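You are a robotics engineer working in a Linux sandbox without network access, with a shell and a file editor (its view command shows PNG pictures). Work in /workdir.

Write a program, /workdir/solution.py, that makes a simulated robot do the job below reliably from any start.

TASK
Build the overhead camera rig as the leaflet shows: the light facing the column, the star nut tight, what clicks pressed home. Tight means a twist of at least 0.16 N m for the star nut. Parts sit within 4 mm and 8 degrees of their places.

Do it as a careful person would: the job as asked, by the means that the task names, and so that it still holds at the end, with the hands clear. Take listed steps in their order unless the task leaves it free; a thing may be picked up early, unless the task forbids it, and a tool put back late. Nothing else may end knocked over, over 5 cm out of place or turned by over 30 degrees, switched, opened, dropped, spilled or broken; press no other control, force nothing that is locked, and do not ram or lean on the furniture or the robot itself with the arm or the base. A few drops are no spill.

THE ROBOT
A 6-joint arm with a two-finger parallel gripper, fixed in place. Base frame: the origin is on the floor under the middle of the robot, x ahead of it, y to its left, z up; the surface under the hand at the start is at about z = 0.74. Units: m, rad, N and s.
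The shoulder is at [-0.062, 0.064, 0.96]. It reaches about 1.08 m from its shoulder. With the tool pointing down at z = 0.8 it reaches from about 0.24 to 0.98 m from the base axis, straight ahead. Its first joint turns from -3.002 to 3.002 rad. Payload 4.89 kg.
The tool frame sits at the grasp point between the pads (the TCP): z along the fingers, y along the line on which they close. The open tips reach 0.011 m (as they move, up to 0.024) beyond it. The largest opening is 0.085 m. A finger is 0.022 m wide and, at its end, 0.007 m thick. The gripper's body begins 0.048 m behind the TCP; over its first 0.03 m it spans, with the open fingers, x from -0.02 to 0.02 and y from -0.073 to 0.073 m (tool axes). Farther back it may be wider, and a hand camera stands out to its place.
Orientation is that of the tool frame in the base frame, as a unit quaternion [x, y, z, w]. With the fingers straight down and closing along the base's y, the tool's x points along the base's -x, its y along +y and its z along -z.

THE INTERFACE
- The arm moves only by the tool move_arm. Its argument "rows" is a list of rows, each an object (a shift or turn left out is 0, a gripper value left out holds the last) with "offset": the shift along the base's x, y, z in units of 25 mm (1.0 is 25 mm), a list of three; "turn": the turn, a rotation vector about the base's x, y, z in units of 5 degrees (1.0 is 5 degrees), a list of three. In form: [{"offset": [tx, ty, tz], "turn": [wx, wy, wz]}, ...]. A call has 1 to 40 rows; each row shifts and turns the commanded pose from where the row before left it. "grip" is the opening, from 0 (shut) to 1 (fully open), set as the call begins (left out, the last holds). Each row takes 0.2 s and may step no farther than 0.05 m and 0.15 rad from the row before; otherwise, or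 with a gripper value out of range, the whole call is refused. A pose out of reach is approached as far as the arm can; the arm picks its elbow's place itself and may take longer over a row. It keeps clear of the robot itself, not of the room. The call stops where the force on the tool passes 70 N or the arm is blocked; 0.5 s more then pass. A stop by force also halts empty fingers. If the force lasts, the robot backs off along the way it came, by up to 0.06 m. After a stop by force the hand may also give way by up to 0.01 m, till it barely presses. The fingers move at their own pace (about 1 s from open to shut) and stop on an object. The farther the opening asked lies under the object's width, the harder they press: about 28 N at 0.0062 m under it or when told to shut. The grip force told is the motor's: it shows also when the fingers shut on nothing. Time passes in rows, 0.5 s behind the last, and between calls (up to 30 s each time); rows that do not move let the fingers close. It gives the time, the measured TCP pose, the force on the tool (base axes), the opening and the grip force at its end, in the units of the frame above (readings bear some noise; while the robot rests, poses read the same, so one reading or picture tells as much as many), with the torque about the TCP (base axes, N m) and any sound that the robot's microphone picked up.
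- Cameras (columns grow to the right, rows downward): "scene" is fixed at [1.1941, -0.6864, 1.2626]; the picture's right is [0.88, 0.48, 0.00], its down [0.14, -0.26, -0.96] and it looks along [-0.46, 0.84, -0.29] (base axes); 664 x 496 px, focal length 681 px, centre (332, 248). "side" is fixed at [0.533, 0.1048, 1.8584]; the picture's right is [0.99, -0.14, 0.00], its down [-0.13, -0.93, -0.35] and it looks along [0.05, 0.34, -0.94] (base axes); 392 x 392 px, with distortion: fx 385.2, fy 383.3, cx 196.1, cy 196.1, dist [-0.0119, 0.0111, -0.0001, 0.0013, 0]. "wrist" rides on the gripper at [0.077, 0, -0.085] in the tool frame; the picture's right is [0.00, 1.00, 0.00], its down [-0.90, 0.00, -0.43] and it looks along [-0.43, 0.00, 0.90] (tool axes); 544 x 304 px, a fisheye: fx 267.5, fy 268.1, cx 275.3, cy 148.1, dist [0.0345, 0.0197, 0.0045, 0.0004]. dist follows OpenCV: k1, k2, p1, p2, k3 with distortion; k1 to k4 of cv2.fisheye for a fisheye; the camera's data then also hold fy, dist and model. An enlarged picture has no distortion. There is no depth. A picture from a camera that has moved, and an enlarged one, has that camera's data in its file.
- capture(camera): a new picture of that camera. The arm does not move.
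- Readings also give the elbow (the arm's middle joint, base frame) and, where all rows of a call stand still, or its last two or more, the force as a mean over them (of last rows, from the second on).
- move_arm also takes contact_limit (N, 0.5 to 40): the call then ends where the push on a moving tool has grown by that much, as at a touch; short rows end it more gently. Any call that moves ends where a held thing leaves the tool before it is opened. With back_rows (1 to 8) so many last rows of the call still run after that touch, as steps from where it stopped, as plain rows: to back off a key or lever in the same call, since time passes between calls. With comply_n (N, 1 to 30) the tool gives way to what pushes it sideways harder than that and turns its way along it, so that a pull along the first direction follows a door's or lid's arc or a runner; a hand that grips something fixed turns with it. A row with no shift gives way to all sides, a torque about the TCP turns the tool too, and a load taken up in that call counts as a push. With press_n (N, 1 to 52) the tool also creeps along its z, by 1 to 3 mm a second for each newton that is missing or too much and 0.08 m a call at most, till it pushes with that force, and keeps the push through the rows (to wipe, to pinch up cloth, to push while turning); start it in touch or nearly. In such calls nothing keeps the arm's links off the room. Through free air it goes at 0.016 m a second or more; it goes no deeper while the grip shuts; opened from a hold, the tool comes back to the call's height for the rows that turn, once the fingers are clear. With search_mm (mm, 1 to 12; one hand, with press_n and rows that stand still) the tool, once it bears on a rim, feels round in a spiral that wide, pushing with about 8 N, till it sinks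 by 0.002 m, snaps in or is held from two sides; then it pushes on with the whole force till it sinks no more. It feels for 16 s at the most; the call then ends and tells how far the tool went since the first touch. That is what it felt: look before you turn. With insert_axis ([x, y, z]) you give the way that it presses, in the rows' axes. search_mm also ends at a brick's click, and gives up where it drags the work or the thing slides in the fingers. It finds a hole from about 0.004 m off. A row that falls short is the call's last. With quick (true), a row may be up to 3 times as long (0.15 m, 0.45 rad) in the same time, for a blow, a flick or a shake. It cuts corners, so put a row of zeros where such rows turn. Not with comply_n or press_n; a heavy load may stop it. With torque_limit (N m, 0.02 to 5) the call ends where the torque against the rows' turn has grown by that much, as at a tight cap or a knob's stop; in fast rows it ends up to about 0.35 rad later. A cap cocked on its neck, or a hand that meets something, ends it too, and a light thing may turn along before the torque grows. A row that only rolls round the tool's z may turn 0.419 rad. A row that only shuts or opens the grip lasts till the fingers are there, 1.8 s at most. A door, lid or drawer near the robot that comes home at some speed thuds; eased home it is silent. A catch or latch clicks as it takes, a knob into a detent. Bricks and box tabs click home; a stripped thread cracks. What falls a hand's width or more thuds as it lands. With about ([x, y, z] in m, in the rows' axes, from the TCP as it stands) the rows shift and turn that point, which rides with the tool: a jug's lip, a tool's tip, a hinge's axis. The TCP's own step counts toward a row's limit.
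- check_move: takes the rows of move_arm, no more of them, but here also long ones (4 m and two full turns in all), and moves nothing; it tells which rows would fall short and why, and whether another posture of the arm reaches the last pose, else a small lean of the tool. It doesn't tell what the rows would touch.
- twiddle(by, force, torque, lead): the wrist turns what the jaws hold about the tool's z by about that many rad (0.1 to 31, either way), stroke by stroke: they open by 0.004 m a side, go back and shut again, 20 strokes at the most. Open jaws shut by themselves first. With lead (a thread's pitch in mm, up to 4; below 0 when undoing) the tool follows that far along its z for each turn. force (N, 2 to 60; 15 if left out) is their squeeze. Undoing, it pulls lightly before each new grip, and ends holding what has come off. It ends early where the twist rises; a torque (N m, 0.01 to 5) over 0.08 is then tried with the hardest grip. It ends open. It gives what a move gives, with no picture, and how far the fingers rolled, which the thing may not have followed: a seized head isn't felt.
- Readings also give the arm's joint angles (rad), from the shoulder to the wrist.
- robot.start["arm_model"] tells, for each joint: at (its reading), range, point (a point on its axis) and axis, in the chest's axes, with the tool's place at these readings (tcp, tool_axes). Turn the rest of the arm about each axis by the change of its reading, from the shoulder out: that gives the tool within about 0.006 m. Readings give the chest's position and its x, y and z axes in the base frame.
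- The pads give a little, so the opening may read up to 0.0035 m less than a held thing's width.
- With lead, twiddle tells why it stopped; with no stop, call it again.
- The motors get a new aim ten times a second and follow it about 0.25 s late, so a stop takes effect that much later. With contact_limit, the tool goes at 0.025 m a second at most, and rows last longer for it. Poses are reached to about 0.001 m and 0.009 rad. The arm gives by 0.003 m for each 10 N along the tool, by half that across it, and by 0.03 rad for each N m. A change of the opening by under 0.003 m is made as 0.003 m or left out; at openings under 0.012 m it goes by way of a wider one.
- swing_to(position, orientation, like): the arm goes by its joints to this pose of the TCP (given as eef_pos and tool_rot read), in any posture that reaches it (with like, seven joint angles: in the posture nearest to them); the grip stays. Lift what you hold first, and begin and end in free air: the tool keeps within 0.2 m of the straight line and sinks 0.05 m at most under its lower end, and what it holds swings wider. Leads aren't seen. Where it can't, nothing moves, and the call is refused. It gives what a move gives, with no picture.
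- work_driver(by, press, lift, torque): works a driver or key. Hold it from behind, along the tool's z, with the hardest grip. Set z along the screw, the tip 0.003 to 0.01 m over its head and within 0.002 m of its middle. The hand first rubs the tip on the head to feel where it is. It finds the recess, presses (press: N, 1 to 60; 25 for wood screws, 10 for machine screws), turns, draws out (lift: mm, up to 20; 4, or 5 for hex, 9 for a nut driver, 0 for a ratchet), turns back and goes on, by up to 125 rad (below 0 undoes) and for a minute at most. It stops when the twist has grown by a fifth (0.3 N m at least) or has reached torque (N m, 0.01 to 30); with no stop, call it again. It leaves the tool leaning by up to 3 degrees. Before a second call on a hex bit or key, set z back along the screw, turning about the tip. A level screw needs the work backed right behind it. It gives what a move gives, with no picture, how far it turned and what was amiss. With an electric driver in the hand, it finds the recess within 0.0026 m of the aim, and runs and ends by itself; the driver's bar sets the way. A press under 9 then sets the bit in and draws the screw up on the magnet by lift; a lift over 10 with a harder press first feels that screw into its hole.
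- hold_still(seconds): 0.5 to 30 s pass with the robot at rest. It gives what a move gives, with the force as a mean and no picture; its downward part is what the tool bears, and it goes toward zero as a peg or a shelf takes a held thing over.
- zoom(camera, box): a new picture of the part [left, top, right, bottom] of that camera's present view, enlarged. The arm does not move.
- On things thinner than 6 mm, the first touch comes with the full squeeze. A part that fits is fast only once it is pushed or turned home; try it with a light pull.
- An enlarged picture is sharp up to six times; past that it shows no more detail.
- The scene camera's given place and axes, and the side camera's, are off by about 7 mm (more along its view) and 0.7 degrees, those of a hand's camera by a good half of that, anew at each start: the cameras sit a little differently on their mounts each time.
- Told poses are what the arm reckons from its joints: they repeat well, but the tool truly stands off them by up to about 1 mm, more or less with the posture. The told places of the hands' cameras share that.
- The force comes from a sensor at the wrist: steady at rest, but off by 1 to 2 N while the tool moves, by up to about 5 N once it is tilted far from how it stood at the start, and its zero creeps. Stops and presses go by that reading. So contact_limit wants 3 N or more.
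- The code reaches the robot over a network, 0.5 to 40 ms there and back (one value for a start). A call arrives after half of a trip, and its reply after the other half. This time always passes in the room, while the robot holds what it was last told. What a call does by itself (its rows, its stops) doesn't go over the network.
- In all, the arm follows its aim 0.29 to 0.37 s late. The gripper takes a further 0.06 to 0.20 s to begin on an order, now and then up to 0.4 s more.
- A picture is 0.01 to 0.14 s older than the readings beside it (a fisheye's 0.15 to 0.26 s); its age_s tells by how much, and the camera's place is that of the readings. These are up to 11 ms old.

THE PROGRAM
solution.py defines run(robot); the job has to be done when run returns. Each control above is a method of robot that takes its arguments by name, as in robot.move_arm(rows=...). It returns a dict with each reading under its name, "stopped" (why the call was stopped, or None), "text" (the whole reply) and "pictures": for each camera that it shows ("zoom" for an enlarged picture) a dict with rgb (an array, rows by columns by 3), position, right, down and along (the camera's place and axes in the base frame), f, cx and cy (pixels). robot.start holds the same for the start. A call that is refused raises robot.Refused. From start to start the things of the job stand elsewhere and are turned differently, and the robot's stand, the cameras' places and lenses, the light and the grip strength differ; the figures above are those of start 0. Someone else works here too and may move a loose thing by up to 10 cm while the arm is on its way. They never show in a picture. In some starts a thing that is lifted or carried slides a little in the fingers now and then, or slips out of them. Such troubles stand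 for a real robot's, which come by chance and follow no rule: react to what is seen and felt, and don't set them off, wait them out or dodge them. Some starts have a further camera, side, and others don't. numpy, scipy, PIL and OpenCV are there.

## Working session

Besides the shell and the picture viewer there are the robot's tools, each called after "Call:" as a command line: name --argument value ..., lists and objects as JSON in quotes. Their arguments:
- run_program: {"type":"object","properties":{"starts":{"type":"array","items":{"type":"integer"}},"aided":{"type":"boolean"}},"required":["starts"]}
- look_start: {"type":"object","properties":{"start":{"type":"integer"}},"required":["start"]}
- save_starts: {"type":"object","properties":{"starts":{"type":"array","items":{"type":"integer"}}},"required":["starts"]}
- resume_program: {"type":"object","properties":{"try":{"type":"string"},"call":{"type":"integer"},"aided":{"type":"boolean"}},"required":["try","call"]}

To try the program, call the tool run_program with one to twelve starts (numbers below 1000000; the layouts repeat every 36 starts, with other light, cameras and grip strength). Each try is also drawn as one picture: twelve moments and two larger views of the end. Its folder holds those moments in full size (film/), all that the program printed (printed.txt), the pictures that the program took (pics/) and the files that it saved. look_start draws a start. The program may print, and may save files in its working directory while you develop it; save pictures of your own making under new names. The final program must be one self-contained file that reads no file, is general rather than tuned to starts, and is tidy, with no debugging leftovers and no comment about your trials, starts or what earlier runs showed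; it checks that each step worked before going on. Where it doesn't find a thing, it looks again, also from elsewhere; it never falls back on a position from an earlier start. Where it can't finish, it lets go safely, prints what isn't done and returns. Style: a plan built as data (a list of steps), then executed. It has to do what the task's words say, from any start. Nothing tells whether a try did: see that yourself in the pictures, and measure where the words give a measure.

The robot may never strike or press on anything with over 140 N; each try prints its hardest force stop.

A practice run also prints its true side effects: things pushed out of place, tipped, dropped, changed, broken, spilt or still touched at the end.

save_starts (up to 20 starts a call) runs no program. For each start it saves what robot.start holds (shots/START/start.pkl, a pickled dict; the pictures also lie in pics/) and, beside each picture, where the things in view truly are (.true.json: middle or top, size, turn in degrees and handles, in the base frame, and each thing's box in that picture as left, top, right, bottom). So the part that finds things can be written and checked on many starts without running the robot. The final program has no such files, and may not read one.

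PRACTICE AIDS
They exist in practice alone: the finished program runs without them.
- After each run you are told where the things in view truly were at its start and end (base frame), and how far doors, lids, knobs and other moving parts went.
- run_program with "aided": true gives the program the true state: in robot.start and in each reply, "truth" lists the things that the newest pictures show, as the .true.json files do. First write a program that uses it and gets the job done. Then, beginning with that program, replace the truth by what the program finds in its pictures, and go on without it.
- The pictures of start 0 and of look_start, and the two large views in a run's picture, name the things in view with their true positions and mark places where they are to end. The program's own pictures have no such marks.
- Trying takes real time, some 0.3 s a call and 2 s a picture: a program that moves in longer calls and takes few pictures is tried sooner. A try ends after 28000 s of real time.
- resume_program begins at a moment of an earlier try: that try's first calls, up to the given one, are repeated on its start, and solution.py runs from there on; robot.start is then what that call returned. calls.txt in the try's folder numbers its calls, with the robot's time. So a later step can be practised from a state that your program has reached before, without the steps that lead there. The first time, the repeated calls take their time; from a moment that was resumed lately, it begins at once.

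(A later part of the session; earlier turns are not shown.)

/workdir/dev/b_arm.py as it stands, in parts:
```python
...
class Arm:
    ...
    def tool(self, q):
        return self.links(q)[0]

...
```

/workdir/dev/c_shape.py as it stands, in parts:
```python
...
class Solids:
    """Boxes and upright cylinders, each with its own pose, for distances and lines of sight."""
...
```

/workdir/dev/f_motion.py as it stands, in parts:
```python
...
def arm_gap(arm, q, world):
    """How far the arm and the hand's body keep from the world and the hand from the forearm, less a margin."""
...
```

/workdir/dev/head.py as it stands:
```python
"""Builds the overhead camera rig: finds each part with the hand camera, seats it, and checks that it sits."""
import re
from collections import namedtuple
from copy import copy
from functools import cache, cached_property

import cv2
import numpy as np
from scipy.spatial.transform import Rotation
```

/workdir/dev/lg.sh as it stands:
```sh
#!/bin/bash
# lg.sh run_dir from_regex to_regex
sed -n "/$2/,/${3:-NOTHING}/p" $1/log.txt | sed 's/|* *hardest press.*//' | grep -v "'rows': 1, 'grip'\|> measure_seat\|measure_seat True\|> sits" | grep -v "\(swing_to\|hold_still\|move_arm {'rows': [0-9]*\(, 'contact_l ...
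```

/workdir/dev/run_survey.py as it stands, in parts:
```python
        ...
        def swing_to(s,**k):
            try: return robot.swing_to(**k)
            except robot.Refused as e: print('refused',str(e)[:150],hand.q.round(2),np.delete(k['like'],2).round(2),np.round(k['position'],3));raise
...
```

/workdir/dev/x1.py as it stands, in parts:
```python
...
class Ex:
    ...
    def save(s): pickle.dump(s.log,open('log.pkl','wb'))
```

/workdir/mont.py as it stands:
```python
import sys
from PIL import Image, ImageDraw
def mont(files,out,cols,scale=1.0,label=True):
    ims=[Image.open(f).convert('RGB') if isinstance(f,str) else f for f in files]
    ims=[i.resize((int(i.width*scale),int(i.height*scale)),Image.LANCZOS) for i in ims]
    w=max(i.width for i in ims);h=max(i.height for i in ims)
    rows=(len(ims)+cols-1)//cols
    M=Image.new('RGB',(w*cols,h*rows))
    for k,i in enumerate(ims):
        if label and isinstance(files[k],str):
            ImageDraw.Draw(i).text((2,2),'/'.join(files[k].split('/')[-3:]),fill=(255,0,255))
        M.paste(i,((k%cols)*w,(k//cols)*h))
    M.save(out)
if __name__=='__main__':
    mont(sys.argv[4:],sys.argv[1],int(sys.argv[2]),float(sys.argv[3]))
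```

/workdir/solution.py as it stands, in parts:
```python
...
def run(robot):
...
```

```bash
cd /workdir && cat > dev/q.py <<'E'
import pickle,re,sys,glob
sys.path.insert(0,'/workdir')
exec(open('/workdir/solution.py').read()) if 0 else None
import subprocess;subprocess.run('cat dev/head.py dev/[a-j]_*.py > /tmp/sol.py',shell=True);sys.path.insert(0,'/tmp')
from sol import *
np.set_printoptions(precision=2,suppress=True,linewidth=200)
for r in sorted(glob.glob('runs/027_start*')):
    d=pickle.load(open(r+'/log.pkl','rb'));arm=Arm(d['start']);L=[l for l in open(r+'/log.txt') if 'REFUSED' in l]
    print(r,len(L));seen=set()
    for l in L[::max(1,len(L)//7)]:
        a,b=[np.array(x.split(),float) for x in re.findall(r'\[([^\]]*)\]',l)]
        qs=np.linspace(a,b,30)
        print('  ',l[:7],arm.tool(a)[:3,3],arm.tool(b)[:3,3],a[2:5],b[2:5],round(arm_gap(arm,qs,Solids()).min()*1e3),l[30:50] if 'no way there' not in l else '')
E
python3 dev/q.py
```

```text
runs/027_start0 0
runs/027_start1 0
runs/027_start12 60
     19.2  [ 0.01 -0.56  1.12] [-0.06 -0.73  1.14] [1.67 1.86 1.45] [1.23 1.94 1.54] 36 
     26.6  [-0.06 -0.74  1.29] [-0.08 -0.68  1.15] [0.56 1.4  1.55] [1.42 2.07 1.58] 36 
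    520.1  [ 0.06 -0.52  1.13] [-0.06 -0.55  1.08] [1.73 1.71 1.23] [1.96 2.02 0.81] 36 
    520.1  [ 0.06 -0.52  1.13] [-0.04 -0.53  1.08] [1.73 1.71 1.23] [1.97 1.93 0.82] 36 
    520.1  [ 0.06 -0.52  1.13] [-0.02 -0.56  1.19] [1.73 1.71 1.23] [1.65 1.74 0.99] 36 
    524.9  [ 0.03 -0.61  1.13] [-0.1  -0.62  1.2 ] [1.44 1.64 1.23] [1.11 1.29 1.03] 36 
    526.7  [ 0.03 -0.62  1.16] [-0.21 -0.7   1.08] [1.33 1.56 1.31] [0.98 1.34 0.86] 36 
    528.2  [ 0.04 -0.62  1.23] [-0.06 -0.63  1.26] [1.1  1.37 1.31] [0.76 1.14 1.44] 36 
runs/027_start2 3
   1000.2  [0.41 0.38 1.06] [0.49 0.48 1.02] [2.35 3.1  1.73] [1.99 4.43 2.04] 20 
   1002.0  [0.47 0.44 1.05] [0.49 0.48 1.02] [2.24 3.86 1.91] [1.99 4.43 2.04] 20 
   1664.5  [0.1  0.48 0.94] [0.33 0.38 1.18] [1.19 0.78 1.69] [2.02 2.29 1.83] 36 
runs/027_start3 1
    939.0  [0.48 0.4  1.08] [0.52 0.5  1.  ] [2.3  3.41 1.47] [2.12 4.   1.49] 36 
runs/027_start5 0
runs/027_start6 13
    840.6  [0.74 0.23 0.91] [0.52 0.53 1.11] [1.46 2.14 1.59] [1.96 3.94 1.79] 36 
    842.4  [0.74 0.23 0.99] [0.55 0.57 1.07] [1.33 1.93 1.62] [1.81 4.04 1.79] 36 
    842.4  [0.74 0.23 0.99] [0.49 0.51 1.13] [1.33 1.93 1.62] [2.02 4.05 1.84] 36 
    844.5  [0.68 0.28 1.07] [0.55 0.51 1.06] [1.53 2.14 1.66] [1.94 3.81 1.85] 36 
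    844.5  [0.68 0.28 1.07] [0.54 0.55 1.07] [1.53 2.14 1.66] [1.83 4.08 1.84] 36 
    846.3  [0.63 0.29 1.14] [0.54 0.49 1.1 ] [1.68 2.27 1.66] [2.01 3.84 1.81] 36 
    905.5  [0.73 0.26 0.96] [0.56 0.52 1.09] [1.52 2.24 1.64] [1.9  3.71 1.84] 36 
    905.5  [0.73 0.26 0.96] [0.56 0.57 1.08] [1.52 2.24 1.64] [1.76 4.04 1.83] 36 
    907.4  [0.69 0.21 1.02] [0.51 0.52 1.05] [1.72 2.34 1.57] [1.94 4.25 1.92] 36 
    910.9  [0.6  0.37 1.05] [0.54 0.55 1.03] [2.04 3.23 1.72] [1.86 4.12 1.85] 36 
    912.2  [0.57 0.34 1.11] [0.52 0.52 1.05] [2.11 3.1  1.68] [1.94 4.19 1.82] 36 
    913.4  [0.56 0.37 1.18] [0.55 0.54 1.09] [1.99 3.05 1.74] [1.87 3.91 1.83] 36 
    970.4  [0.63 0.37 1.  ] [0.52 0.56 1.1 ] [1.9  2.79 1.38] [1.95 3.7  1.48] 36 
runs/027_start7 30
    376.1  [0.22 0.7  0.93] [0.07 0.69 0.93] [ 1.52  0.08 -0.51] [1.92 2.83 1.17] 36 
    379.7  [0.16 0.54 1.03] [0.14 0.55 1.02] [ 1.81 -0.5  -0.27] [1.7  0.08 0.29] 36 
    383.0  [0.07 0.48 1.05] [0.08 0.59 0.94] [ 2.15 -0.17 -0.31] [1.12 0.85 1.07] 36 
    384.6  [0.07 0.48 1.05] [0.2  0.78 0.8 ] [ 2.15 -0.17 -0.31] [0.9  1.52 0.94] 36 
    386.7  [0.06 0.47 1.16] [0.2  0.78 0.8 ] [ 1.99 -0.53 -0.29] [0.9  1.52 0.94] 36 
    387.8  [0.06 0.47 1.16] [0.23 0.62 0.89] [ 1.99 -0.53 -0.29] [1.9  2.39 0.82] 36 
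    392.3  [0.06 0.46 1.3 ] [0.17 0.57 1.08] [ 1.66 -0.9  -0.29] [1.7  0.78 0.3 ] 36 
    392.3  [0.06 0.46 1.3 ] [0.2  0.57 1.18] [ 1.66 -0.9  -0.29] [1.46 0.45 0.31] 36 
```

```bash
cd /workdir && W=150 dev/lg.sh runs/027_start3 "> lower silver" "> tamp" | head -14; W=150 dev/lg.sh runs/027_start5 "> screw" "star nut does not sit" | grep -v " fit \|follow" | tail -32
```

```text
 175.2 > lower silver column #120
 178 #121 {11,cl: 4} [497.1 549.6 923.8] F [-0.2 1.2 -0.8] M [-0.2,0.06,-0.05] w 0.022 22.6 
 180.6 #122 {9,cl: 4} [497.2 549.4 910.7] F [0.7 1.1 0.1] M [-0.13,0.11,0.0] w 0.022 22.5 STOP9 
 180.6 height 1.5 0 0
 180.6 > press silver column #122
 182 #123 {4,press_n: 6.0} [497.1 549.3 910.5] F [0.3 0.6 6.2] M [-0.13,0.12,0.01] w 0.022 22.9 
 183.5 #124 {4,press_n: 10.0} [497 549.2 910.4] F [-0.2 0.3 9.4] M [-0.11,0.09,0.01] w 0.022 22.7 
 184.9 #125 {4,press_n: 14.0} [497 549.2 910.3] F [-0.6 0.4 12.9] M [-0.15,0.11,-0.01] w 0.022 22.6 
 186.3 #126 {4,press_n: 16.875} [497 549.2 910.2] F [-1 0.3 14.5] M [-0.15,0.09,0.0] w 0.022 22.9 
 188.6 #127 {8,press_n: 1.0} [497 549.3 910.7] F [0.5 1 0.1] M [-0.13,0.1,0.0] w 0.022 22.1 
 188.6 height 1.5 0 0
 200.9 fit 22 black column [28,29] q=0.58 n=126 moved [-0 -0 0.] [0 -0 -0.] at [499.49 552.07 817.59] tilt 0.8
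 200.9 follow black column True [0.46 -0.79 0.85]
 200.9 fit 23 silver column [28,29] q=0.70 n=309 moved [0.21 -0.74 0.51] [0.84 0.42 2.83] at [499.27 552.5 905.1] tilt 0.1
 400.7 > screw star nut #281
 408.9 #282 {28,torque_limit: 0.07} [544.7 318.8 971.4] F [0.5 -0.6 -3.5] M [0.16,0.3,0.05] w 0.0328 25.9 
 430.2 #286 {40,torque_limit: 0.07} [544.6 318.7 971.] F [0.7 -0.8 -0.6] M [0.33,0.2,0.0] w 0.0328 25.8 
 452.6 #291 {40,torque_limit: 0.07} [544.6 318.6 969.7] F [-0.9 -3.2 -1.9] M [0.02,-0.03,0.01] w 0.0328 25.7 
 475.6 #295 {40,torque_limit: 0.07} [544.7 318.6 968.3] F [-0.7 -3 -2.8] M [0.02,0.04,0.02] w 0.0328 25.8 
 493.1 #300 {40,torque_limit: 0.07} [544.9 318.5 969.] F [-0.8 -2.9 0.] M [-0.02,-0.1,0.02] w 0.0328 25.4 
 515.6 #305 {40,torque_limit: 0.07} [544.6 318.6 966.9] F [0.3 -3.2 -0.1] M [0.09,0.05,0.04] w 0.0328 26 
 538.2 #310 {40,torque_limit: 0.07} [544.8 318.5 966.7] F [-1 -0.9 0.2] M [0.0,-0.02,-0.04] w 0.0328 25.5 TSTOP38 
 556.4 #323 {40,torque_limit: 0.07} [544.9 319 966.5] F [0.5 0.5 0.6] M [0.0,0.02,-0.01] w 0.0328 25.8 TSTOP12 
 565.3 #333 {27,torque_limit: 0.07} [545.1 318.8 966.2] F [0.6 -0.7 0.6] M [0.01,0.03,-0.12] w 0.0328 26 TSTOP6 
 568.5 #337 {1} [545.3 318.8 966.] F [0.1 0.4 -0.4] M [-0.07,0.02,0.11] w 0.0328 25.3 heard: pop
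 569.3 #338 {1} [545.3 318.7 966.] F [0.3 -0.3 -0.2] M [0.0,0.07,0.25] w 0.0328 25.5 heard: snap
 570.1 #339 {1} [545.3 318.7 966.] F [-0.3 0.4 0.3] M [-0.05,-0.01,0.27] w 0.0328 25.7 heard: pop
 571 #340 {1} [545.3 318.8 966.] F [0.2 0.3 -0.8] M [0.11,0.0,0.29] w 0.0328 25.4 heard: snap
 571.8 #341 {1} [545.4 318.9 966.] F [-0.5 0 -0.5] M [0.17,-0.11,0.32] w 0.0328 26.3 heard: pop
 574.2 > secure #343
 578.7 > press star nut #346
 580.1 #347 {4,press_n: 6.0} [545.8 318.8 967.4] F [-0.3 0.6 5.7] M [-0.1,0.1,0.02] w 0.0328 26.4 
 581.5 #348 {4,press_n: 10.0} [545.6 319.3 967.3] F [-0.5 -0.3 9.9] M [-0.09,0.1,0.01] w 0.0328 25.9 
 582.9 #349 {4,press_n: 14.0} [545.6 318.9 966.3] F [-1.7 -2.3 13.1] M [-0.17,0.14,0.01] w 0.0328 25.9 heard: snap
 585.1 #350 {8,press_n: 1.0} [545.7 318.7 966.4] F [-0.2 -0.1 3.1] M [-0.04,0.05,0.04] w 0.0328 25.9 
 585.1 height 1.2 0 3
 594.3 #356 {8,press_n: 1.0} [545.6 318.7 966.4] F [0 -0.2 0.5] M [-0.03,-0.06,-0.03] w 0.0328 25.2 
 594.3 > secure #356
 600.1 #360 {8,press_n: 1.0} [545.7 318.7 966.3] F [-0.4 -0.2 1.1] M [-0.02,0.01,-0.02] w 0.0328 25.9 
 609.8 sits False [6.22 0.41 1.56 0.]
 609.8 ! Setback in advance the star nut does not sit
```

```bash
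cd /workdir && ls shots/12/pics; python3 -c "
from PIL import Image
import glob
ims=[Image.open(f) for f in sorted(glob.glob('shots/12/pics/*.png'))]+[Image.open('runs/027_start12/film/'+f) for f in sorted(__import__('os').listdir('runs/027_start12/film'))[8:9]]
ims=[i.resize((int(i.width*330/i.height),330)) for i in ims if 'x']
c=Image.new('RGB',(sum(i.width for i in ims),330));x=0
for i in ims: c.paste(i,(x,0));x+=i.width
c.save('/tmp/m.png');print(c.size)"
```

```text
000_scene.json
000_scene.png
000_scene.true.json
000_side.json
000_side.png
000_side.true.json
000_wrist.json
000_wrist.png
000_wrist.true.json
(1889, 330)
```

View /tmp/m.png

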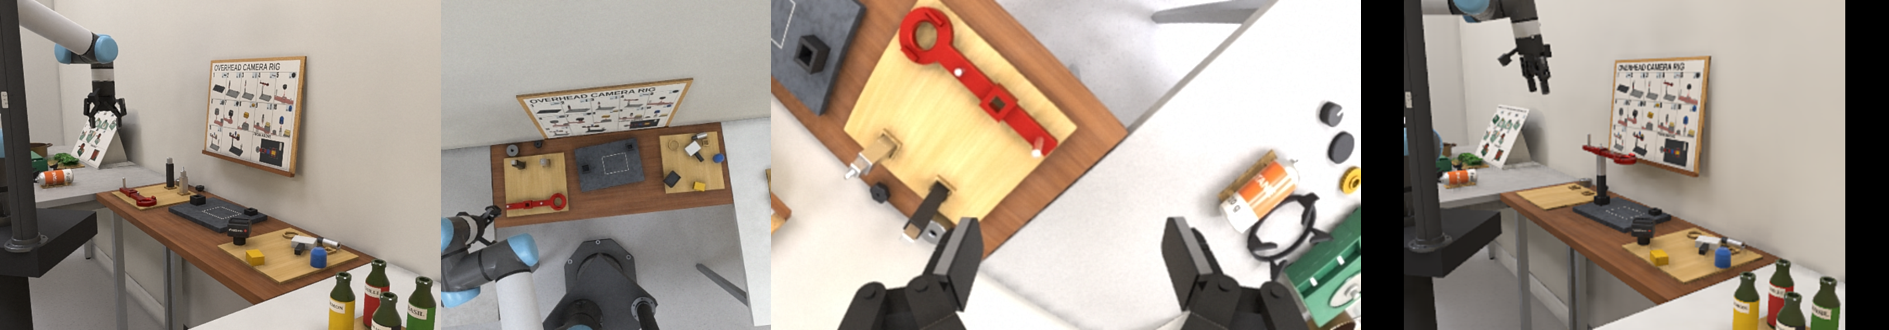

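```bash
cd /workdir && cat dev/t5.py; cat dev/lib.py | head -60; cat dev/sh.py | head -30
```

```text
from lib import *
class H(Hand):
    def __init__(s): s.arm=Arm(pickle.load(open('shots/0/start.pkl','rb')));s.q=np.array([.7,.3,1.6,1.8,1.57,0]);s.rng=np.random.default_rng(0)
PART={p.name:p for p in LOOSE+BOARDS+[STAND]}
for d in sys.argv[1:]:
    if not os.path.exists(d+'/poses.pkl'):
        eye,V,C,table,T=load_survey(d);eye.error,S,table=pickle.load(open(d+'/cal.pkl','rb'));rng=np.random.default_rng(0)
        bench=Bench(levelled(table),np.array([.06,0,.96]));bench.poses[STAND]=S
        for board in BOARDS:
            fits = search(board, V, bench.feet(0.012), rng, bench.hiders(), count=4)
            bench.poses[board] = refine(board, levelled(fits[0].pose), V, bench.hiders(), tie=FLAT).pose
        bench.identify(LOOSE,V,bench.feet(),rng)
        if light_vote(bench.poses[LIGHT],V,bench.hiders(LIGHT))<0: bench.poses[LIGHT]=bench.poses[LIGHT]@turned(Z,180)
        pickle.dump((bench.table,{p.name:T for p,T in bench.poses.items()}),open(d+'/poses.pkl','wb'))
    table,P=pickle.load(open(d+'/poses.pkl','rb'));bench=Bench(table,np.array([.06,0,.96]));bench.poses={PART[n]:T for n,T in P.items()}
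    h=H();t=time.time();out=[d[14:],f'Lx{bench.poses[LIGHT][2,0]:.0f}'];r=plan_shift(h,bench)
    if r:
        g=inv(table)@r[0];e=inv(table)@bench.poses[STAND];out.append(f'shift {(g-e)[:2,3]/MM} {np.degrees(rotvec(g[:3,:3]@e[:3,:3].T)[2]):.0f} {[p.name for p in r[2]]}');bench.move_rig(r[0])
    for step in PLAN:
        o=step.part.name[:4]
        for k in range(4):
            tr=plan_transfer(h,bench,step.part,seat_costs(h,bench,step));o+=f' {tr.cost:.1f}'
            if tr.stopover is None: break
            bench.poses[step.part]=tr.stopover;o+='>'
        out.append(o+(f'({tr.width*1e3:.0f})' if step.part is LIGHT else ''));bench.poses[step.part]=bench.seat(step);bench.rig.append(step.part)
    print(' '.join(out),f'{time.time()-t:.0f}s',flush=True)
import os,sys,time,pickle,glob,json
os.environ['OMP_NUM_THREADS']=os.environ['OPENBLAS_NUM_THREADS']='1'
sys.path[:0]=['/workdir','/workdir/dev']
for _f in ['/workdir/dev/head.py']+sorted(glob.glob('/workdir/dev/[a-j]_*.py')): exec(compile(open(_f).read(),_f,'exec'))
np.set_printoptions(precision=2,suppress=True,linewidth=200)
from mont import mont
from PIL import Image
def truth(s):
    d={}
    for f in glob.glob(f'/workdir/shots/{s}/pics/*.true.json')+glob.glob(f'/workdir/shots/{s%36}/pics/*.true.json')+glob.glob(f'/workdir/shots/{s%36+36}/pics/*.true.json'):
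        for t in json.load(open(f))['things']: d[t['name']]=t
    return d
def overlay(view,items,gamma=0.8):
    im=(255*(view.rgb/255.)**gamma).astype('u1');im[view.clear==0]//=2
    for i,(part,T) in enumerate(items):
        k,sil=part.seen_edges((inv(T)@view.camera)[:3,3])
        for p,s in zip(view.project(carry(inv(view.camera)@T,part.points[k])),sil):
            if 0<=p[0]<543 and 0<=p[1]<543: im[int(round(p[1])),int(round(p[0]))]=(0,255,0) if s else (0,255,255)
    return im
NAMES={'slate stand':STAND,'column board':COLUMN_BOARD,'camera board':CAMERA_BOARD,'black column':BLACK_COLUMN,'silver column':SILVER_COLUMN,'red boom':BOOM,'star nut':NUT,'counterweight':WEIGHT,'small camera':CAMERA,'battery pack':BATTERY,'microphone':MICROPHONE,'foam windscreen':WINDSCREEN,'video light':LIGHT}
TRUE_NAME={v:k for k,v in NAMES.items()}
def load_survey(d):
    D=pickle.load(open(d+'/log.pkl','rb'));st=D['start']
    eye=Eye(D['wrist'],pose(Rotation.from_quat(st['tool_rot']).as_matrix(),st['eef_pos']))
    V=[View(l['pic'],eye,l['width']) for l in D['log']];eye.cast=colour_cast([v.rgb for v in V[:D['n']]])
    T={t['name']:t for l in D['log'] for t in l['truth']}
    return eye,V[:D['n']],V[D['n']:],D['table'],T
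def true_pose(part,t):
    R=spin(Z,np.radians(t['yaw']));return pose(R,np.array(t['centre'])-R@part.centre)
# usage: sh.py run_dir out cols scale item...   item = pID (picture) or fID (fit, all its views) or fID:k
from lib import *
d=sys.argv[1];D=pickle.load(open(d+'/log.pkl','rb'))
class E: pass
eye=E();eye.mount,eye.error,eye.cast=D['mount'],D['error'],D['cast']
PART={p.name:p for p in LOOSE+BOARDS+[STAND,TABLE]}
def view(i):
    P=D['pics'][i];return View({**P['pic'],'rgb':cv2.imdecode(P['pic']['rgb'],1)},eye,P['opening'])
if __name__=='__main__':
    ims=[]
    for it in sys.argv[4:]:
        if it[0]=='p': ids,items=[int(it[1:])],[]
        else:
            f=D['fits'][int(it[1:].split(':')[0])];ids=f['views'] if ':' not in it else [f['views'][int(it.split(':')[1])]];items=[(PART[f['part']],f['pose'])]
        for i in ids:
            im=overlay(view(i),items).copy();cv2.putText(im,f'{it} p{i} t={D["pics"][i]["t"]:.0f}',(5,22),0,0.7,(255,0,255),2);ims.append(Image.fromarray(im))
    mont(ims,'/tmp/m.png',int(sys.argv[2]),float(sys.argv[3]))
```

```bash
cd /workdir && grep -a " fit .* star nut" runs/027_start12/log.txt | head -2 | cut -c1-170; grep -a " fit .* boom" runs/027_start1/log.txt | head -2| cut -c1-170; python3 - <<'E'
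import sys;sys.path.insert(0,'dev')
from lib import *
ims=[]
for r,name,t0 in (('027_start12','star nut',0),('027_start1','boom',0),('027_start7','star nut',0)):
    D=pickle.load(open(f'runs/{r}/log.pkl','rb'));f=[f for f in D['fits'] if f['part']==name][1]
    print(r,(inv(D['table'])@f['pose']).round(3)[:3])
    for i in f['views'][:2]: ims.append(Image.fromarray(cv2.imdecode(D['pics'][i]['pic']['rgb'],1)))
mont(ims,'/tmp/m.png',6,0.5)
E
```

```text
 293.2   fit 35 star nut [41, 42] q=0.83 n=356 moved [ 0.34  0.   -0.78] [0.43 0.12 0.56] at [ 632.77 -392.99  749.78] tilt 0.7
 293.2   fit 36 star nut [41, 42] q=0.79 n=356 moved [-0.02  0.22  0.13] [ 0.09  0.05 -0.03] at [ 632.75 -392.77  749.91] tilt 0.6
 225.6   fit 25 boom [32, 33] q=0.63 n=352 moved [-1.21  0.66  1.02] [-1.39  1.25 -0.13] at [522.91 850.91 771.16] tilt 9.2
 225.6   fit 26 boom [32, 33] q=0.56 n=353 moved [-0.07  0.01  0.06] [-0.11  0.13  0.06] at [522.83 850.89 771.21] tilt 9.3
027_start12 [[-0.7  -0.71 -0.   -0.28]
 [ 0.71 -0.7  -0.01  0.  ]
 [ 0.01 -0.01  1.   -0.  ]]
027_start1 [[ 1.    0.09 -0.01 -0.38]
 [-0.09  0.98  0.16 -0.  ]
 [ 0.02 -0.16  0.99  0.  ]]
027_start7 [[ 0.67 -0.74 -0.01 -0.28]
 [ 0.74  0.67 -0.01 -0.02]
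 [ 0.01  0.    1.   -0.  ]]
```

View /tmp/m.png

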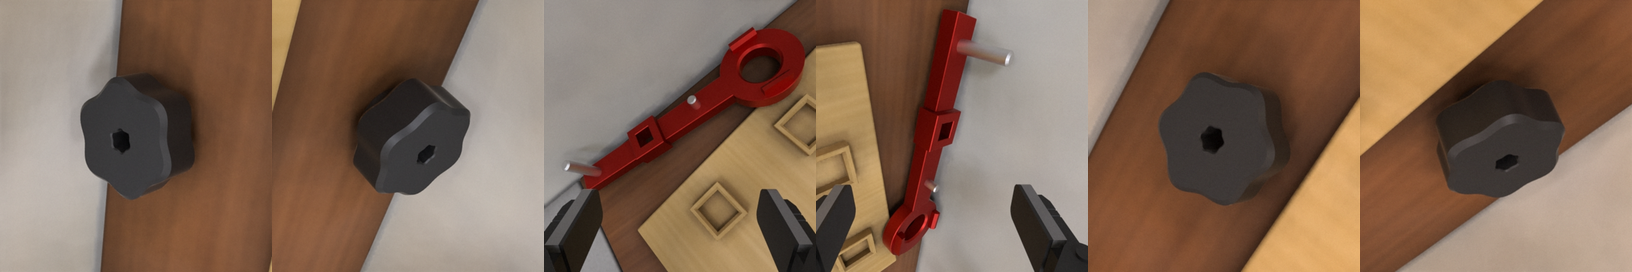

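```bash
cd /workdir && grep REFUSED runs/027_start7/log.txt | sed 's/REFUSED swing_to it found no way there; nothing moved//; s/  */ /g' | head -6; cat dev/head.py dev/[a-f]_*.py > solution.py; python3 - <<'E'
import pickle
d=pickle.load(open('runs/027_start7/log.pkl','rb'))['states'][6]
open('solution.py','a').write(f'''
import pickle
S=pickle.loads({pickle.dumps(d['start'])!r})
def run(robot):
    np.set_printoptions(precision=2,suppress=True,linewidth=200)
    arm=Arm(S);o=[]
    r=robot.hold_still(seconds=.5);q0=np.delete(r['joint angles'],2);o.append(str(q0))
    def sw(q,like=True):
        T=arm.tool(np.array(q,float))
        try:
            r=robot.swing_to(position=T[:3,3].tolist(),orientation=Rotation.from_matrix(T[:3,:3]).as_quat().tolist(),**(dict(like=np.insert(q,2,0).tolist()) if like else {{}}))
            o.append(f"ok {{np.array(q)}} {{np.delete(r['joint angles'],2)}} {{T[:3,3]}} {{r['time_s']}}");return True
        except robot.Refused as e: o.append(f'REF {{np.array(q)}} {{T[:3,3]}} {{str(e)[20:60]}}')
    sw([1.0,1.1,0.5,-0.6,-1.4,0]);sw([0.9,0.7,1.2,-0.3,-0.9,0]);sw([0.8,0.4,1.8,-0.5,-0.3,0])
    for q in ([0.8,0.4,1.8,-0.5,0.3,0],[0.8,0.4,1.8,0.1,0.3,0],[0.8,0.4,1.8,0.1,-0.3,0],[0.8,0.4,1.8,1.0,-0.3,0],[0.8,0.4,1.8,1.0,0.3,0],[0.8,0.4,1.8,1.0,-0.3,0],[0.8,0.4,1.8,2,-0.3,0],[0.8,0.4,1.8,2,0.3,0],[0.8,0.4,1.8,2,-0.5,0],[0.8,0.4,1.8,2,0.6,0],[0.8,0.4,1.8,2,1.4,0]): sw(q)
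    open('x.txt','w').write('\\n'.join(o)+'\\n')
''')
E
```

```text
 376.1 [ 0.85 0.66 1.52 0.08 -0.51 0.16] [ 1.22 0.41 1.92 2.83 1.17 -1.17]
 376.1 [ 0.85 0.66 1.52 0.08 -0.51 0.16] [ 1.1 0.59 1.27 1.86 1.22 -0.36]
 377.9 [ 0.8 0.4 1.83 0.06 -0.46 0.54] [ 1.12 0.87 0.92 1.11 1.25 -0.95]
 379.7 [ 0.67 0.36 1.81 -0.5 -0.27 0.04] [ 1.29 0.93 0.88 1.57 1.72 -1.95]
 379.7 [ 0.67 0.36 1.81 -0.5 -0.27 0.04] [ 0.7 0.57 1.7 0.08 0.29 -0.04]
 379.7 [ 0.67 0.36 1.81 -0.5 -0.27 0.04] [0.66 0.5 1.77 0.17 0.28 0.18]
```

Call:
resume_program --try "027_start7" --call 241

```text
start 7: the program ran to its end; ended at 377 s after 15 calls; force stops 0; side effects: rig nut is still touched; picture: runs/029_start7/film.png
truly, at the start (base frame, m): slate stand middle [0.534, 0.553, 0.762], turned -127.0 degrees; red boom middle [0.184, 0.871, 0.772], turned -128.0 degrees; counterweight middle [0.454, 0.693, 0.754], turned -169.0 degrees; small camera middle [0.857, 0.194, 0.762], turned -16.0 degrees; black column middle [0.319, 0.872, 0.806], turned -45.0 degrees; silver column middle [0.39, 0.801, 0.798], turned -45.0 degrees; star nut middle [0.414, 0.865, 0.75], turned 123.0 degrees; battery pack middle [0.735, 0.371, 0.759], turned -39.0 degrees; microphone middle [0.674, 0.309, 0.759], turned -97.0 degrees; foam windscreen middle [0.899, 0.305, 0.76], turned 107.0 degrees; video light middle [0.756, 0.323, 0.758], turned 161.0 degrees; wooden post middle [0.768, -0.128, 0.768], turned -45.0 degrees; dome nut middle [0.814, -0.082, 0.758], turned -45.0 degrees; lemon oil bottle middle [0.874, -0.022, 0.806], turned -45.0 degrees; chilli oil bottle middle [0.934, 0.038, 0.806], turned -45.0 degrees; wooden post middle [0.824, -0.185, 0.768], turned -45.0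 degrees
truly, at the end (base frame, m): slate stand middle [0.496, 0.514, 0.762], turned -127.0 degrees; red boom middle [0.532, 0.563, 0.944], turned -126.0 degrees; counterweight middle [0.454, 0.693, 0.754], turned -169.0 degrees; small camera middle [0.857, 0.194, 0.762], turned -16.0 degrees; black column middle [0.553, 0.59, 0.816], turned -126.0 degrees; silver column middle [0.553, 0.59, 0.904], turned -126.0 degrees; star nut middle [0.301, 0.506, 0.843], turned -73.0 degrees; battery pack middle [0.735, 0.371, 0.759], turned -39.0 degrees; microphone middle [0.674, 0.309, 0.759], turned -97.0 degrees; foam windscreen middle [0.899, 0.305, 0.76], turned 107.0 degrees; video light middle [0.756, 0.323, 0.758], turned 161.0 degrees; column board middle [0.298, 0.78, 0.748], turned -45.0 degrees; leaflet middle [0.628, 0.679, 1.05], turned -45.0 degrees
```

```bash
cd /workdir && sed 's/  */ /g' runs/029_start7/x.txt
```

```text
[ 1.04 1.32 0.32 -0.71 -1.53 -0.04]
ok [ 1. 1.1 0.5 -0.6 -1.4 0. ] [ 1. 1.1 0.5 -0.6 -1.4 0. ] [0.4 0.86 0.92] 355.4
ok [ 0.9 0.7 1.2 -0.3 -0.9 0. ] [ 0.9 0.7 1.2 -0.3 -0.9 0. ] [0.3 0.76 0.97] 357.0
ok [ 0.8 0.4 1.8 -0.5 -0.3 0. ] [ 0.8 0.4 1.8 -0.5 -0.3 0. ] [0.09 0.56 1.01] 358.6
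ok [ 0.8 0.4 1.8 -0.5 0.3 0. ] [ 0.8 0.4 1.8 -0.51 0.3 -0.01] [0.05 0.51 1.14] 360.1
ok [0.8 0.4 1.8 0.1 0.3 0. ] [ 0.8 0.4 1.8 0.09 0.3 -0.01] [0.06 0.52 1.07] 361.7
ok [ 0.8 0.4 1.8 0.1 -0.3 0. ] [ 0.8 0.4 1.8 0.11 -0.3 0.01] [0.14 0.61 1. ] 363.2
ok [ 0.8 0.4 1.8 1. -0.3 0. ] [ 0.8 0.4 1.8 1. -0.3 -0.01] [0.21 0.67 1.05] 365.1
ok [0.8 0.4 1.8 1. 0.3 0. ] [ 0.8 0.4 1.8 1. 0.3 -0.01] [0.11 0.58 1. ] 366.6
ok [ 0.8 0.4 1.8 1. -0.3 0. ] [ 0.8 0.4 1.8 1. -0.3 -0.01] [0.21 0.67 1.05] 368.2
ok [ 0.8 0.4 1.8 2. -0.3 0. ] [ 0.8 0.4 1.8 2. -0.3 -0.01] [0.21 0.68 1.17] 370.1
ok [0.8 0.4 1.8 2. 0.3 0. ] [0.8 0.4 1.8 2. 0.3 0.01] [0.19 0.66 1.03] 371.7
ok [ 0.8 0.4 1.8 2. -0.5 0. ] [ 0.8 0.4 1.8 2.01 -0.5 0.01] [0.23 0.67 1.21] 373.4
ok [0.8 0.4 1.8 2. 0.6 0. ] [ 0.8 0.4 1.8 2. 0.6 -0.01] [0.21 0.63 0.97] 375.5
ok [0.8 0.4 1.8 2. 1.4 0. ] [0.8 0.4 1.8 2. 1.4 0. ] [0.31 0.5 0.87] 377.3
```

```bash
cd /workdir && sed -n '/= state 6/,/REFUSED/p' runs/027_start7/log.txt | cut -c1-150 | sed 's/  */ /g' | grep -v "= state\|Setback in advance" | tail -22; sed -n '240,262p' runs/027_start7/calls.txt | tr '\n' ';'
```

```text
 358.1 ! Setback in set_down there is no free way
 359.8 > set_down #245
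 359.8 ! Setback in set_down there is no free way
 361.4 > set_down #246
 361.4 ! Setback in set_down there is no free way
 363.1 > set_down #247
 363.1 ! Setback in set_down there is no free way
 364.8 > set_down #248
 364.8 ! Setback in set_down there is no free way
 366.6 > set_down #249
 366.6 ! Setback in set_down there is no free way
 368.4 > set_down #250
 368.4 ! Setback in set_down there is no free way
 370.1 > set_down #251
 370.1 ! Setback in set_down there is no free way
 370.1 > leave #251
 371.8 > set_down #252
 371.8 ! Setback in set_down there is no free way
 371.8 ! Setback in leave there is no free way
 371.8 > leave #252
 373.5 > set_down #253
 376.1 REFUSED swing_to it found no way there; nothing moved [ 0.85 0.66 1.52 0.08 -0.51 0.16] [ 1.22 0.41 1.92 2.83 1.17 -1.17]
240 351.7 s zoom;241 353.3 s move_arm;242 354.6 s hold_still;243 356.4 s hold_still;244 358.1 s hold_still;245 359.8 s hold_still;246 361.4 s hold_still;247 363.1 s hold_still;248 364.8 s hold_still;249 366.6 s hold_still;250 368.4 s hold_still;251 370.1 s hold_still;252 371.8 s hold_still;253 373.5 s hold_still;254 376.1 s swing_to;255 377.9 s swing_to;256 379.7 s swing_to;257 381.0 s hold_still;258 383.0 s swing_to;259 384.6 s hold_still;260 386.7 s swing_to;261 387.8 s hold_still;262 389.8 s swing_to;
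```

```bash
cd /workdir && python3 - <<'E'
s=open('solution.py').read()
i=s.index("    sw([1.0,1.1,0.5");j=s.index("    open('x.txt'")
s=s[:i]+'''    for q in ([0.7,0.57,1.7,0.08,0.29,-0.04],[0.66,0.5,1.77,0.17,0.28,0.18],[0.67,0.36,1.81,-0.5,0.3,0.04],[0.67,0.36,1.81,0.08,0.3,0.04],[0.7,0.57,1.7,0.08,-0.3,0],[0.67,0.36,1.81,-0.5,0.6,0.04],[0.8,0.4,1.8,0.1,0.3,0],[0.7,0.57,1.7,0.08,0.5,-0.04],[0.7,0.47,1.7,0.08,0.29,-0.04]):
        if sw(q): sw(q0);o.pop()
    sw([0.67,0.36,1.81,0.08,0.3,0.04]);sw([0.7,0.57,1.7,0.08,0.29,-0.04]);sw([1.29,0.93,0.88,1.57,1.72,-1.95])
'''+s[j:]
open('solution.py','w').write(s)
E
```

```text
(no output)
```

Call:
resume_program --try "027_start7" --call 256

```text
start 7: the program ran to its end; ended at 387 s after 15 calls; force stops 0; side effects: rig nut is still touched; picture: runs/030_start7/film.png
truly, at the start (base frame, m): slate stand middle [0.534, 0.553, 0.762], turned -127.0 degrees; red boom middle [0.184, 0.871, 0.772], turned -128.0 degrees; counterweight middle [0.454, 0.693, 0.754], turned -169.0 degrees; small camera middle [0.857, 0.194, 0.762], turned -16.0 degrees; black column middle [0.319, 0.872, 0.806], turned -45.0 degrees; silver column middle [0.39, 0.801, 0.798], turned -45.0 degrees; star nut middle [0.414, 0.865, 0.75], turned 123.0 degrees; battery pack middle [0.735, 0.371, 0.759], turned -39.0 degrees; microphone middle [0.674, 0.309, 0.759], turned -97.0 degrees; foam windscreen middle [0.899, 0.305, 0.76], turned 107.0 degrees; video light middle [0.756, 0.323, 0.758], turned 161.0 degrees; wooden post middle [0.768, -0.128, 0.768], turned -45.0 degrees; dome nut middle [0.814, -0.082, 0.758], turned -45.0 degrees; lemon oil bottle middle [0.874, -0.022, 0.806], turned -45.0 degrees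; chilli oil bottle middle [0.934, 0.038, 0.806], turned -45.0 degrees; wooden post middle [0.824, -0.185, 0.768], turned -45.0 degrees
truly, at the end (base frame, m): slate stand middle [0.496, 0.514, 0.762], turned -127.0 degrees; red boom middle [0.532, 0.563, 0.944], turned -126.0 degrees; counterweight middle [0.454, 0.693, 0.754], turned -169.0 degrees; small camera middle [0.857, 0.194, 0.762], turned -16.0 degrees; black column middle [0.553, 0.59, 0.816], turned -126.0 degrees; silver column middle [0.553, 0.59, 0.904], turned -126.0 degrees; star nut middle [0.14, 0.563, 1.026], turned 128.0 degrees; battery pack middle [0.735, 0.371, 0.759], turned -39.0 degrees; microphone middle [0.674, 0.309, 0.759], turned -97.0 degrees; foam windscreen middle [0.899, 0.305, 0.76], turned 107.0 degrees; video light middle [0.756, 0.323, 0.758], turned 161.0 degrees; column board middle [0.298, 0.78, 0.748], turned -45.0 degrees
```

```bash
cd /workdir && sed 's/  */ /g' runs/030_start7/x.txt
```

```text
[ 0.67 0.36 1.81 -0.51 -0.27 0.02]
REF [ 0.7 0.57 1.7 0.08 0.29 -0.04] [0.14 0.55 1.02] e; nothing moved
REF [0.66 0.5 1.77 0.17 0.28 0.18] [0.15 0.53 1.03] e; nothing moved
ok [ 0.67 0.36 1.81 -0.5 0.3 0.04] [ 0.67 0.36 1.81 -0.51 0.3 0.02] [0.11 0.5 1.15] 381.9
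REF [0.67 0.36 1.81 0.08 0.3 0.04] [0.12 0.51 1.09] e; nothing moved
ok [ 0.7 0.57 1.7 0.08 -0.3 0. ] [ 0.7 0.57 1.7 0.07 -0.3 -0.01] [0.23 0.62 0.94] 384.9
REF [ 0.67 0.36 1.81 -0.5 0.6 0.04] [0.11 0.46 1.21] e; nothing moved
REF [0.8 0.4 1.8 0.1 0.3 0. ] [0.06 0.52 1.07] e; nothing moved
REF [ 0.7 0.57 1.7 0.08 0.5 -0.04] [0.13 0.51 1.05] e; nothing moved
REF [ 0.7 0.47 1.7 0.08 0.29 -0.04] [0.14 0.54 1.07] e; nothing moved
REF [0.67 0.36 1.81 0.08 0.3 0.04] [0.12 0.51 1.09] e; nothing moved
REF [ 0.7 0.57 1.7 0.08 0.29 -0.04] [0.14 0.55 1.02] e; nothing moved
REF [ 1.29 0.93 0.88 1.57 1.72 -1.95] [0.18 0.76 0.86] e; nothing moved
```

```bash
cd /workdir && sed -n '/#356 /,/> advance counter/p' runs/027_start5/log.txt | sed 's/  */ /g; s/move_arm //' | cut -c1-160 | grep -v "press_n': \(6\|10\)\|= state" | head -48; grep "fit .* stand\|shift" runs/027_start5/log.txt | sed 's/  */ /g' | cut -c1-140 | sed -n '3,30p' | awk 'NR%2'
```

```text
 594.3 #356 {'rows': 8, 'press_n': 1.0} [545.6 318.7 966.4] F [ 0. -0.2 0.5] M [-0.03, -0.06, -0.03] w 0.0328 25.2 
 594.3 > secure #356
 595.5 #357 {'rows': 3} [545.6 318.7 966.4] F [ 0. -0.2 -2.5] M [-0.01, -0.03, -0.05] w 0.0328 25.9 
 596.7 #358 {'rows': 3} [545.6 318.7 966.4] F [ 0.1 -0.2 -5.4] M [0.0, 0.01, -0.05] w 0.0328 26.2 
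 597.9 #359 {'rows': 3} [545.7 318.7 966.4] F [-0.2 -0.1 -8.5] M [-0.03, -0.01, -0.04] w 0.0328 25.8 
 600.1 #360 {'rows': 8, 'press_n': 1.0} [545.7 318.7 966.3] F [-0.4 -0.2 1.1] M [-0.02, 0.01, -0.02] w 0.0328 25.9 
 601.4 #361 {'rows': 1, 'grip': 0.551} [545.7 318.7 966.4] F [0.4 0. 0.4] M [0.01, 0.07, 0.03] w 0.0468 0.1 heard: pop
 602.6 #362 {'rows': 3} [ 546. 318.9 1001.3] F [-0.1 -0.2 0.6] M [0.02, -0.02, 0.01] w 0.0468 0.1 
 604.0 #363 {'rows': 1, 'grip': 1.0} [ 545.8 319. 1001.5] F [-0.2 -0.2 0. ] M [0.03, -0.04, 0.01] w 0.085 0.1 
 609.8 > sits star nut #369
 609.8 fit 59 silver column [59, 60] q=0.13 n=65 moved [-0. -0. -0.] [0. 0. 0.] at [544.88 318.52 903.71] tilt 0.3
 609.8 follow silver column False [0. 0. 0.]
 609.8 fit 60 star nut [59, 60] q=0.75 n=384 moved [3.57 5.43 0.38] [-1.23 0.98 7.45] at [548.5 324.14 949.09] tilt 1.8
 609.8 fit 61 star nut [59, 60] q=0.75 n=384 moved [3.57 5.45 0.35] [ -1.39 0.67 -12.48] at [548.5 324.17 949.06] tilt 1.8
 609.8 fit 62 star nut [59, 60] q=0.22 n=394 moved [0.92 3.05 0.53] [ 0.5 0.43 -5.81] at [545.85 321.77 949.24] tilt 0.6
 609.8 sits False [6.22 0.41 1.56 0. ]
 609.8 ! Setback in advance the star nut does not sit
 609.8 > advance star nut #369
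 609.8 > measure_seat star nut #369
 617.1 fit 63 silver column [61, 62] q=0.38 n=182 moved [ 0. 0. -0.] [-0. 0. -0.] at [548.25 322.9 902.8 ] tilt 2.0
 617.1 follow silver column True [ 3.37 4.38 -0.91]
 617.1 measure_seat True
 623.9 > sits star nut #383
 623.9 fit 64 silver column [63, 64] q=0.30 n=74 moved [-0.01 -0. 0. ] [ 0. -0. 0.] at [548.24 322.9 902.8 ] tilt 2.0
 623.9 follow silver column False [0. 0. 0.]
 623.9 fit 65 star nut [63, 64] q=0.72 n=364 moved [-0.86 0.22 1. ] [0.46 0.54 7.63] at [548.18 324.52 948.77] tilt 2.0
 623.9 fit 66 star nut [63, 64] q=0.72 n=365 moved [-0.86 0.2 1. ] [ 0.03 -0.01 -12.19] at [548.18 324.5 948.78] tilt 2.0
 623.9 fit 67 star nut [63, 64] q=0.27 n=426 moved [0.78 0.64 0.73] [ 1.86 -0.01 -1.95] at [549.82 324.94 948.5 ] tilt 1.0
 623.9 sits True [0.97 0.99 0.45 0. ]
 623.9 > secure #383
 631.1 > sits star nut #390
 631.1 fit 68 silver column [65, 66] q=0.32 n=60 moved [-0. -0.01 0. ] [ 0. -0. -0.] at [548.25 322.89 902.8 ] tilt 2.0
 631.1 follow silver column False [0. 0. 0.]
 631.1 fit 69 star nut [65, 66] q=0.73 n=364 moved [-0.49 0.15 0.73] [0.48 0.52 7.64] at [548.55 324.45 948.5 ] tilt 2.0
 631.1 fit 70 star nut [65, 66] q=0.72 n=365 moved [-0.48 0.14 0.73] [ 0.04 -0.01 -12.19] at [548.56 324.44 948.51] tilt 2.0
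 631.1 fit 71 star nut [65, 66] q=0.28 n=425 moved [1.24 0.34 0.91] [ 1.68 0.06 -0.64] at [550.28 324.63 948.69] tilt 1.1
 631.1 sits True [0.59 0.73 0.45 0. ]
 631.1 > take star nut #390
 633.3 #391 {'rows': 1, 'grip': 0.553} [581.9 310.8 994.2] F [-1. 0.6 0.1] M [-0.05, -0.15, 0.05] w 0.0468 0.0 
 638.1 fit 72 star nut [65, 66, 67] q=0.67 n=560 moved [-0.37 -0.43 0.39] [ 0.01 -0.11 0.05] at [548.18 324.02 948.89] tilt 1.9
 638.1 fit 73 star nut [67] q=0.54 n=196 moved [-0.04 -0.18 0.34] [-0.12 -0.41 -0.02] at [548.14 323.84 949.24] tilt 1.8
 639.0 #396 {'rows': 1} [548.3 324.9 993.8] F [-0.2 0. 0.4] M [0.01, -0.01, 0.02] w 0.0468 0.0 
 641.0 #397 {'rows': 7, 'contact_limit': 6} [548.9 324.2 965. ] F [-0.3 0.3 0.7] M [-0.04, -0.04, 0.03] w 0.0468 0.1 
 642.2 #398 {'rows': 1, 'grip': 0.0} [548.9 324.2 965.1] F [-0.6 0.3 1.1] M [-0.01, -0.04, 0.05] w 0.0328 25.7 
 644.3 #399 {'rows': 3} [548.8 324.2 965.2] F [-0.3 0.3 -2.3] M [-0.01, -0.06, 0.06] w 0.0328 25.7 
 645.5 #400 {'rows': 3} [548.9 324.3 967. ] F [ 0. 0.3 -3.6] M [-0.02, -0.05, 0.03] w 0.0328 25.6 
 646.7 #401 {'rows': 3} [549. 324.4 967.9] F [-0.1 0.4 -3.4] M [-0.02, -0.04, 0.01] w 0.0328 25.9 
 647.9 #402 {'rows': 3} [549.1 324.6 968.7] F [-0.3 0.2 -3.4] M [0.0, -0.05, 0.02] w 0.0328 25.8 
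 84.7 fit 5 stand [14] q=0.69 n=170 moved [-0.55 0.04 0.69] [ 0.11 -0.05 0.04] at [583.08 422.75 763.12] tilt 0.4
 105.7 fit 7 stand [15, 16] q=0.20 n=427 moved [ 1.67 -1.01 0.15] [ 0.02 0. -2.07] at [586.9 422.39 762.15] tilt 0.0
 105.7 fit 9 stand [15, 16] q=0.77 n=425 moved [4.32 6.42 0.15] [ 0. -0.02 -0.46] at [593.48 418.55 762.15] tilt 0.0
 113.5 fit 10 stand [17] q=0.70 n=177 moved [ 0.07 -0.32 0.65] [ 0.1 -0.33 0.02] at [593.55 418.23 762.81] tilt 0.4
 135.0 fit 12 stand [18, 19] q=0.73 n=425 moved [-2.01 1.42 0.26] [-0.03 -0.08 0.79] at [595.66 399.7 762.26] tilt 0.1
 135.0 fit 14 stand [18, 19] q=0.46 n=420 moved [ 1.1 1.86 -0.01] [ 0. -0.11 -0.03] at [591.03 391.86 761.99] tilt 0.1
 193.0 fit 22 stand [25, 26] q=0.55 n=277 moved [-0. -0. 0.] [ 0. -0. 0.] at [595.54 399.43 762.47] tilt 0.3
1556.6 fit 178 stand [165, 166, 167, 168, 169, 170, 171] q=0.56 n=1000 moved [-0.67 0.17 0.04] [-0.15 0.03 0.01] at [595.65 398.83 762.2 ] t
```

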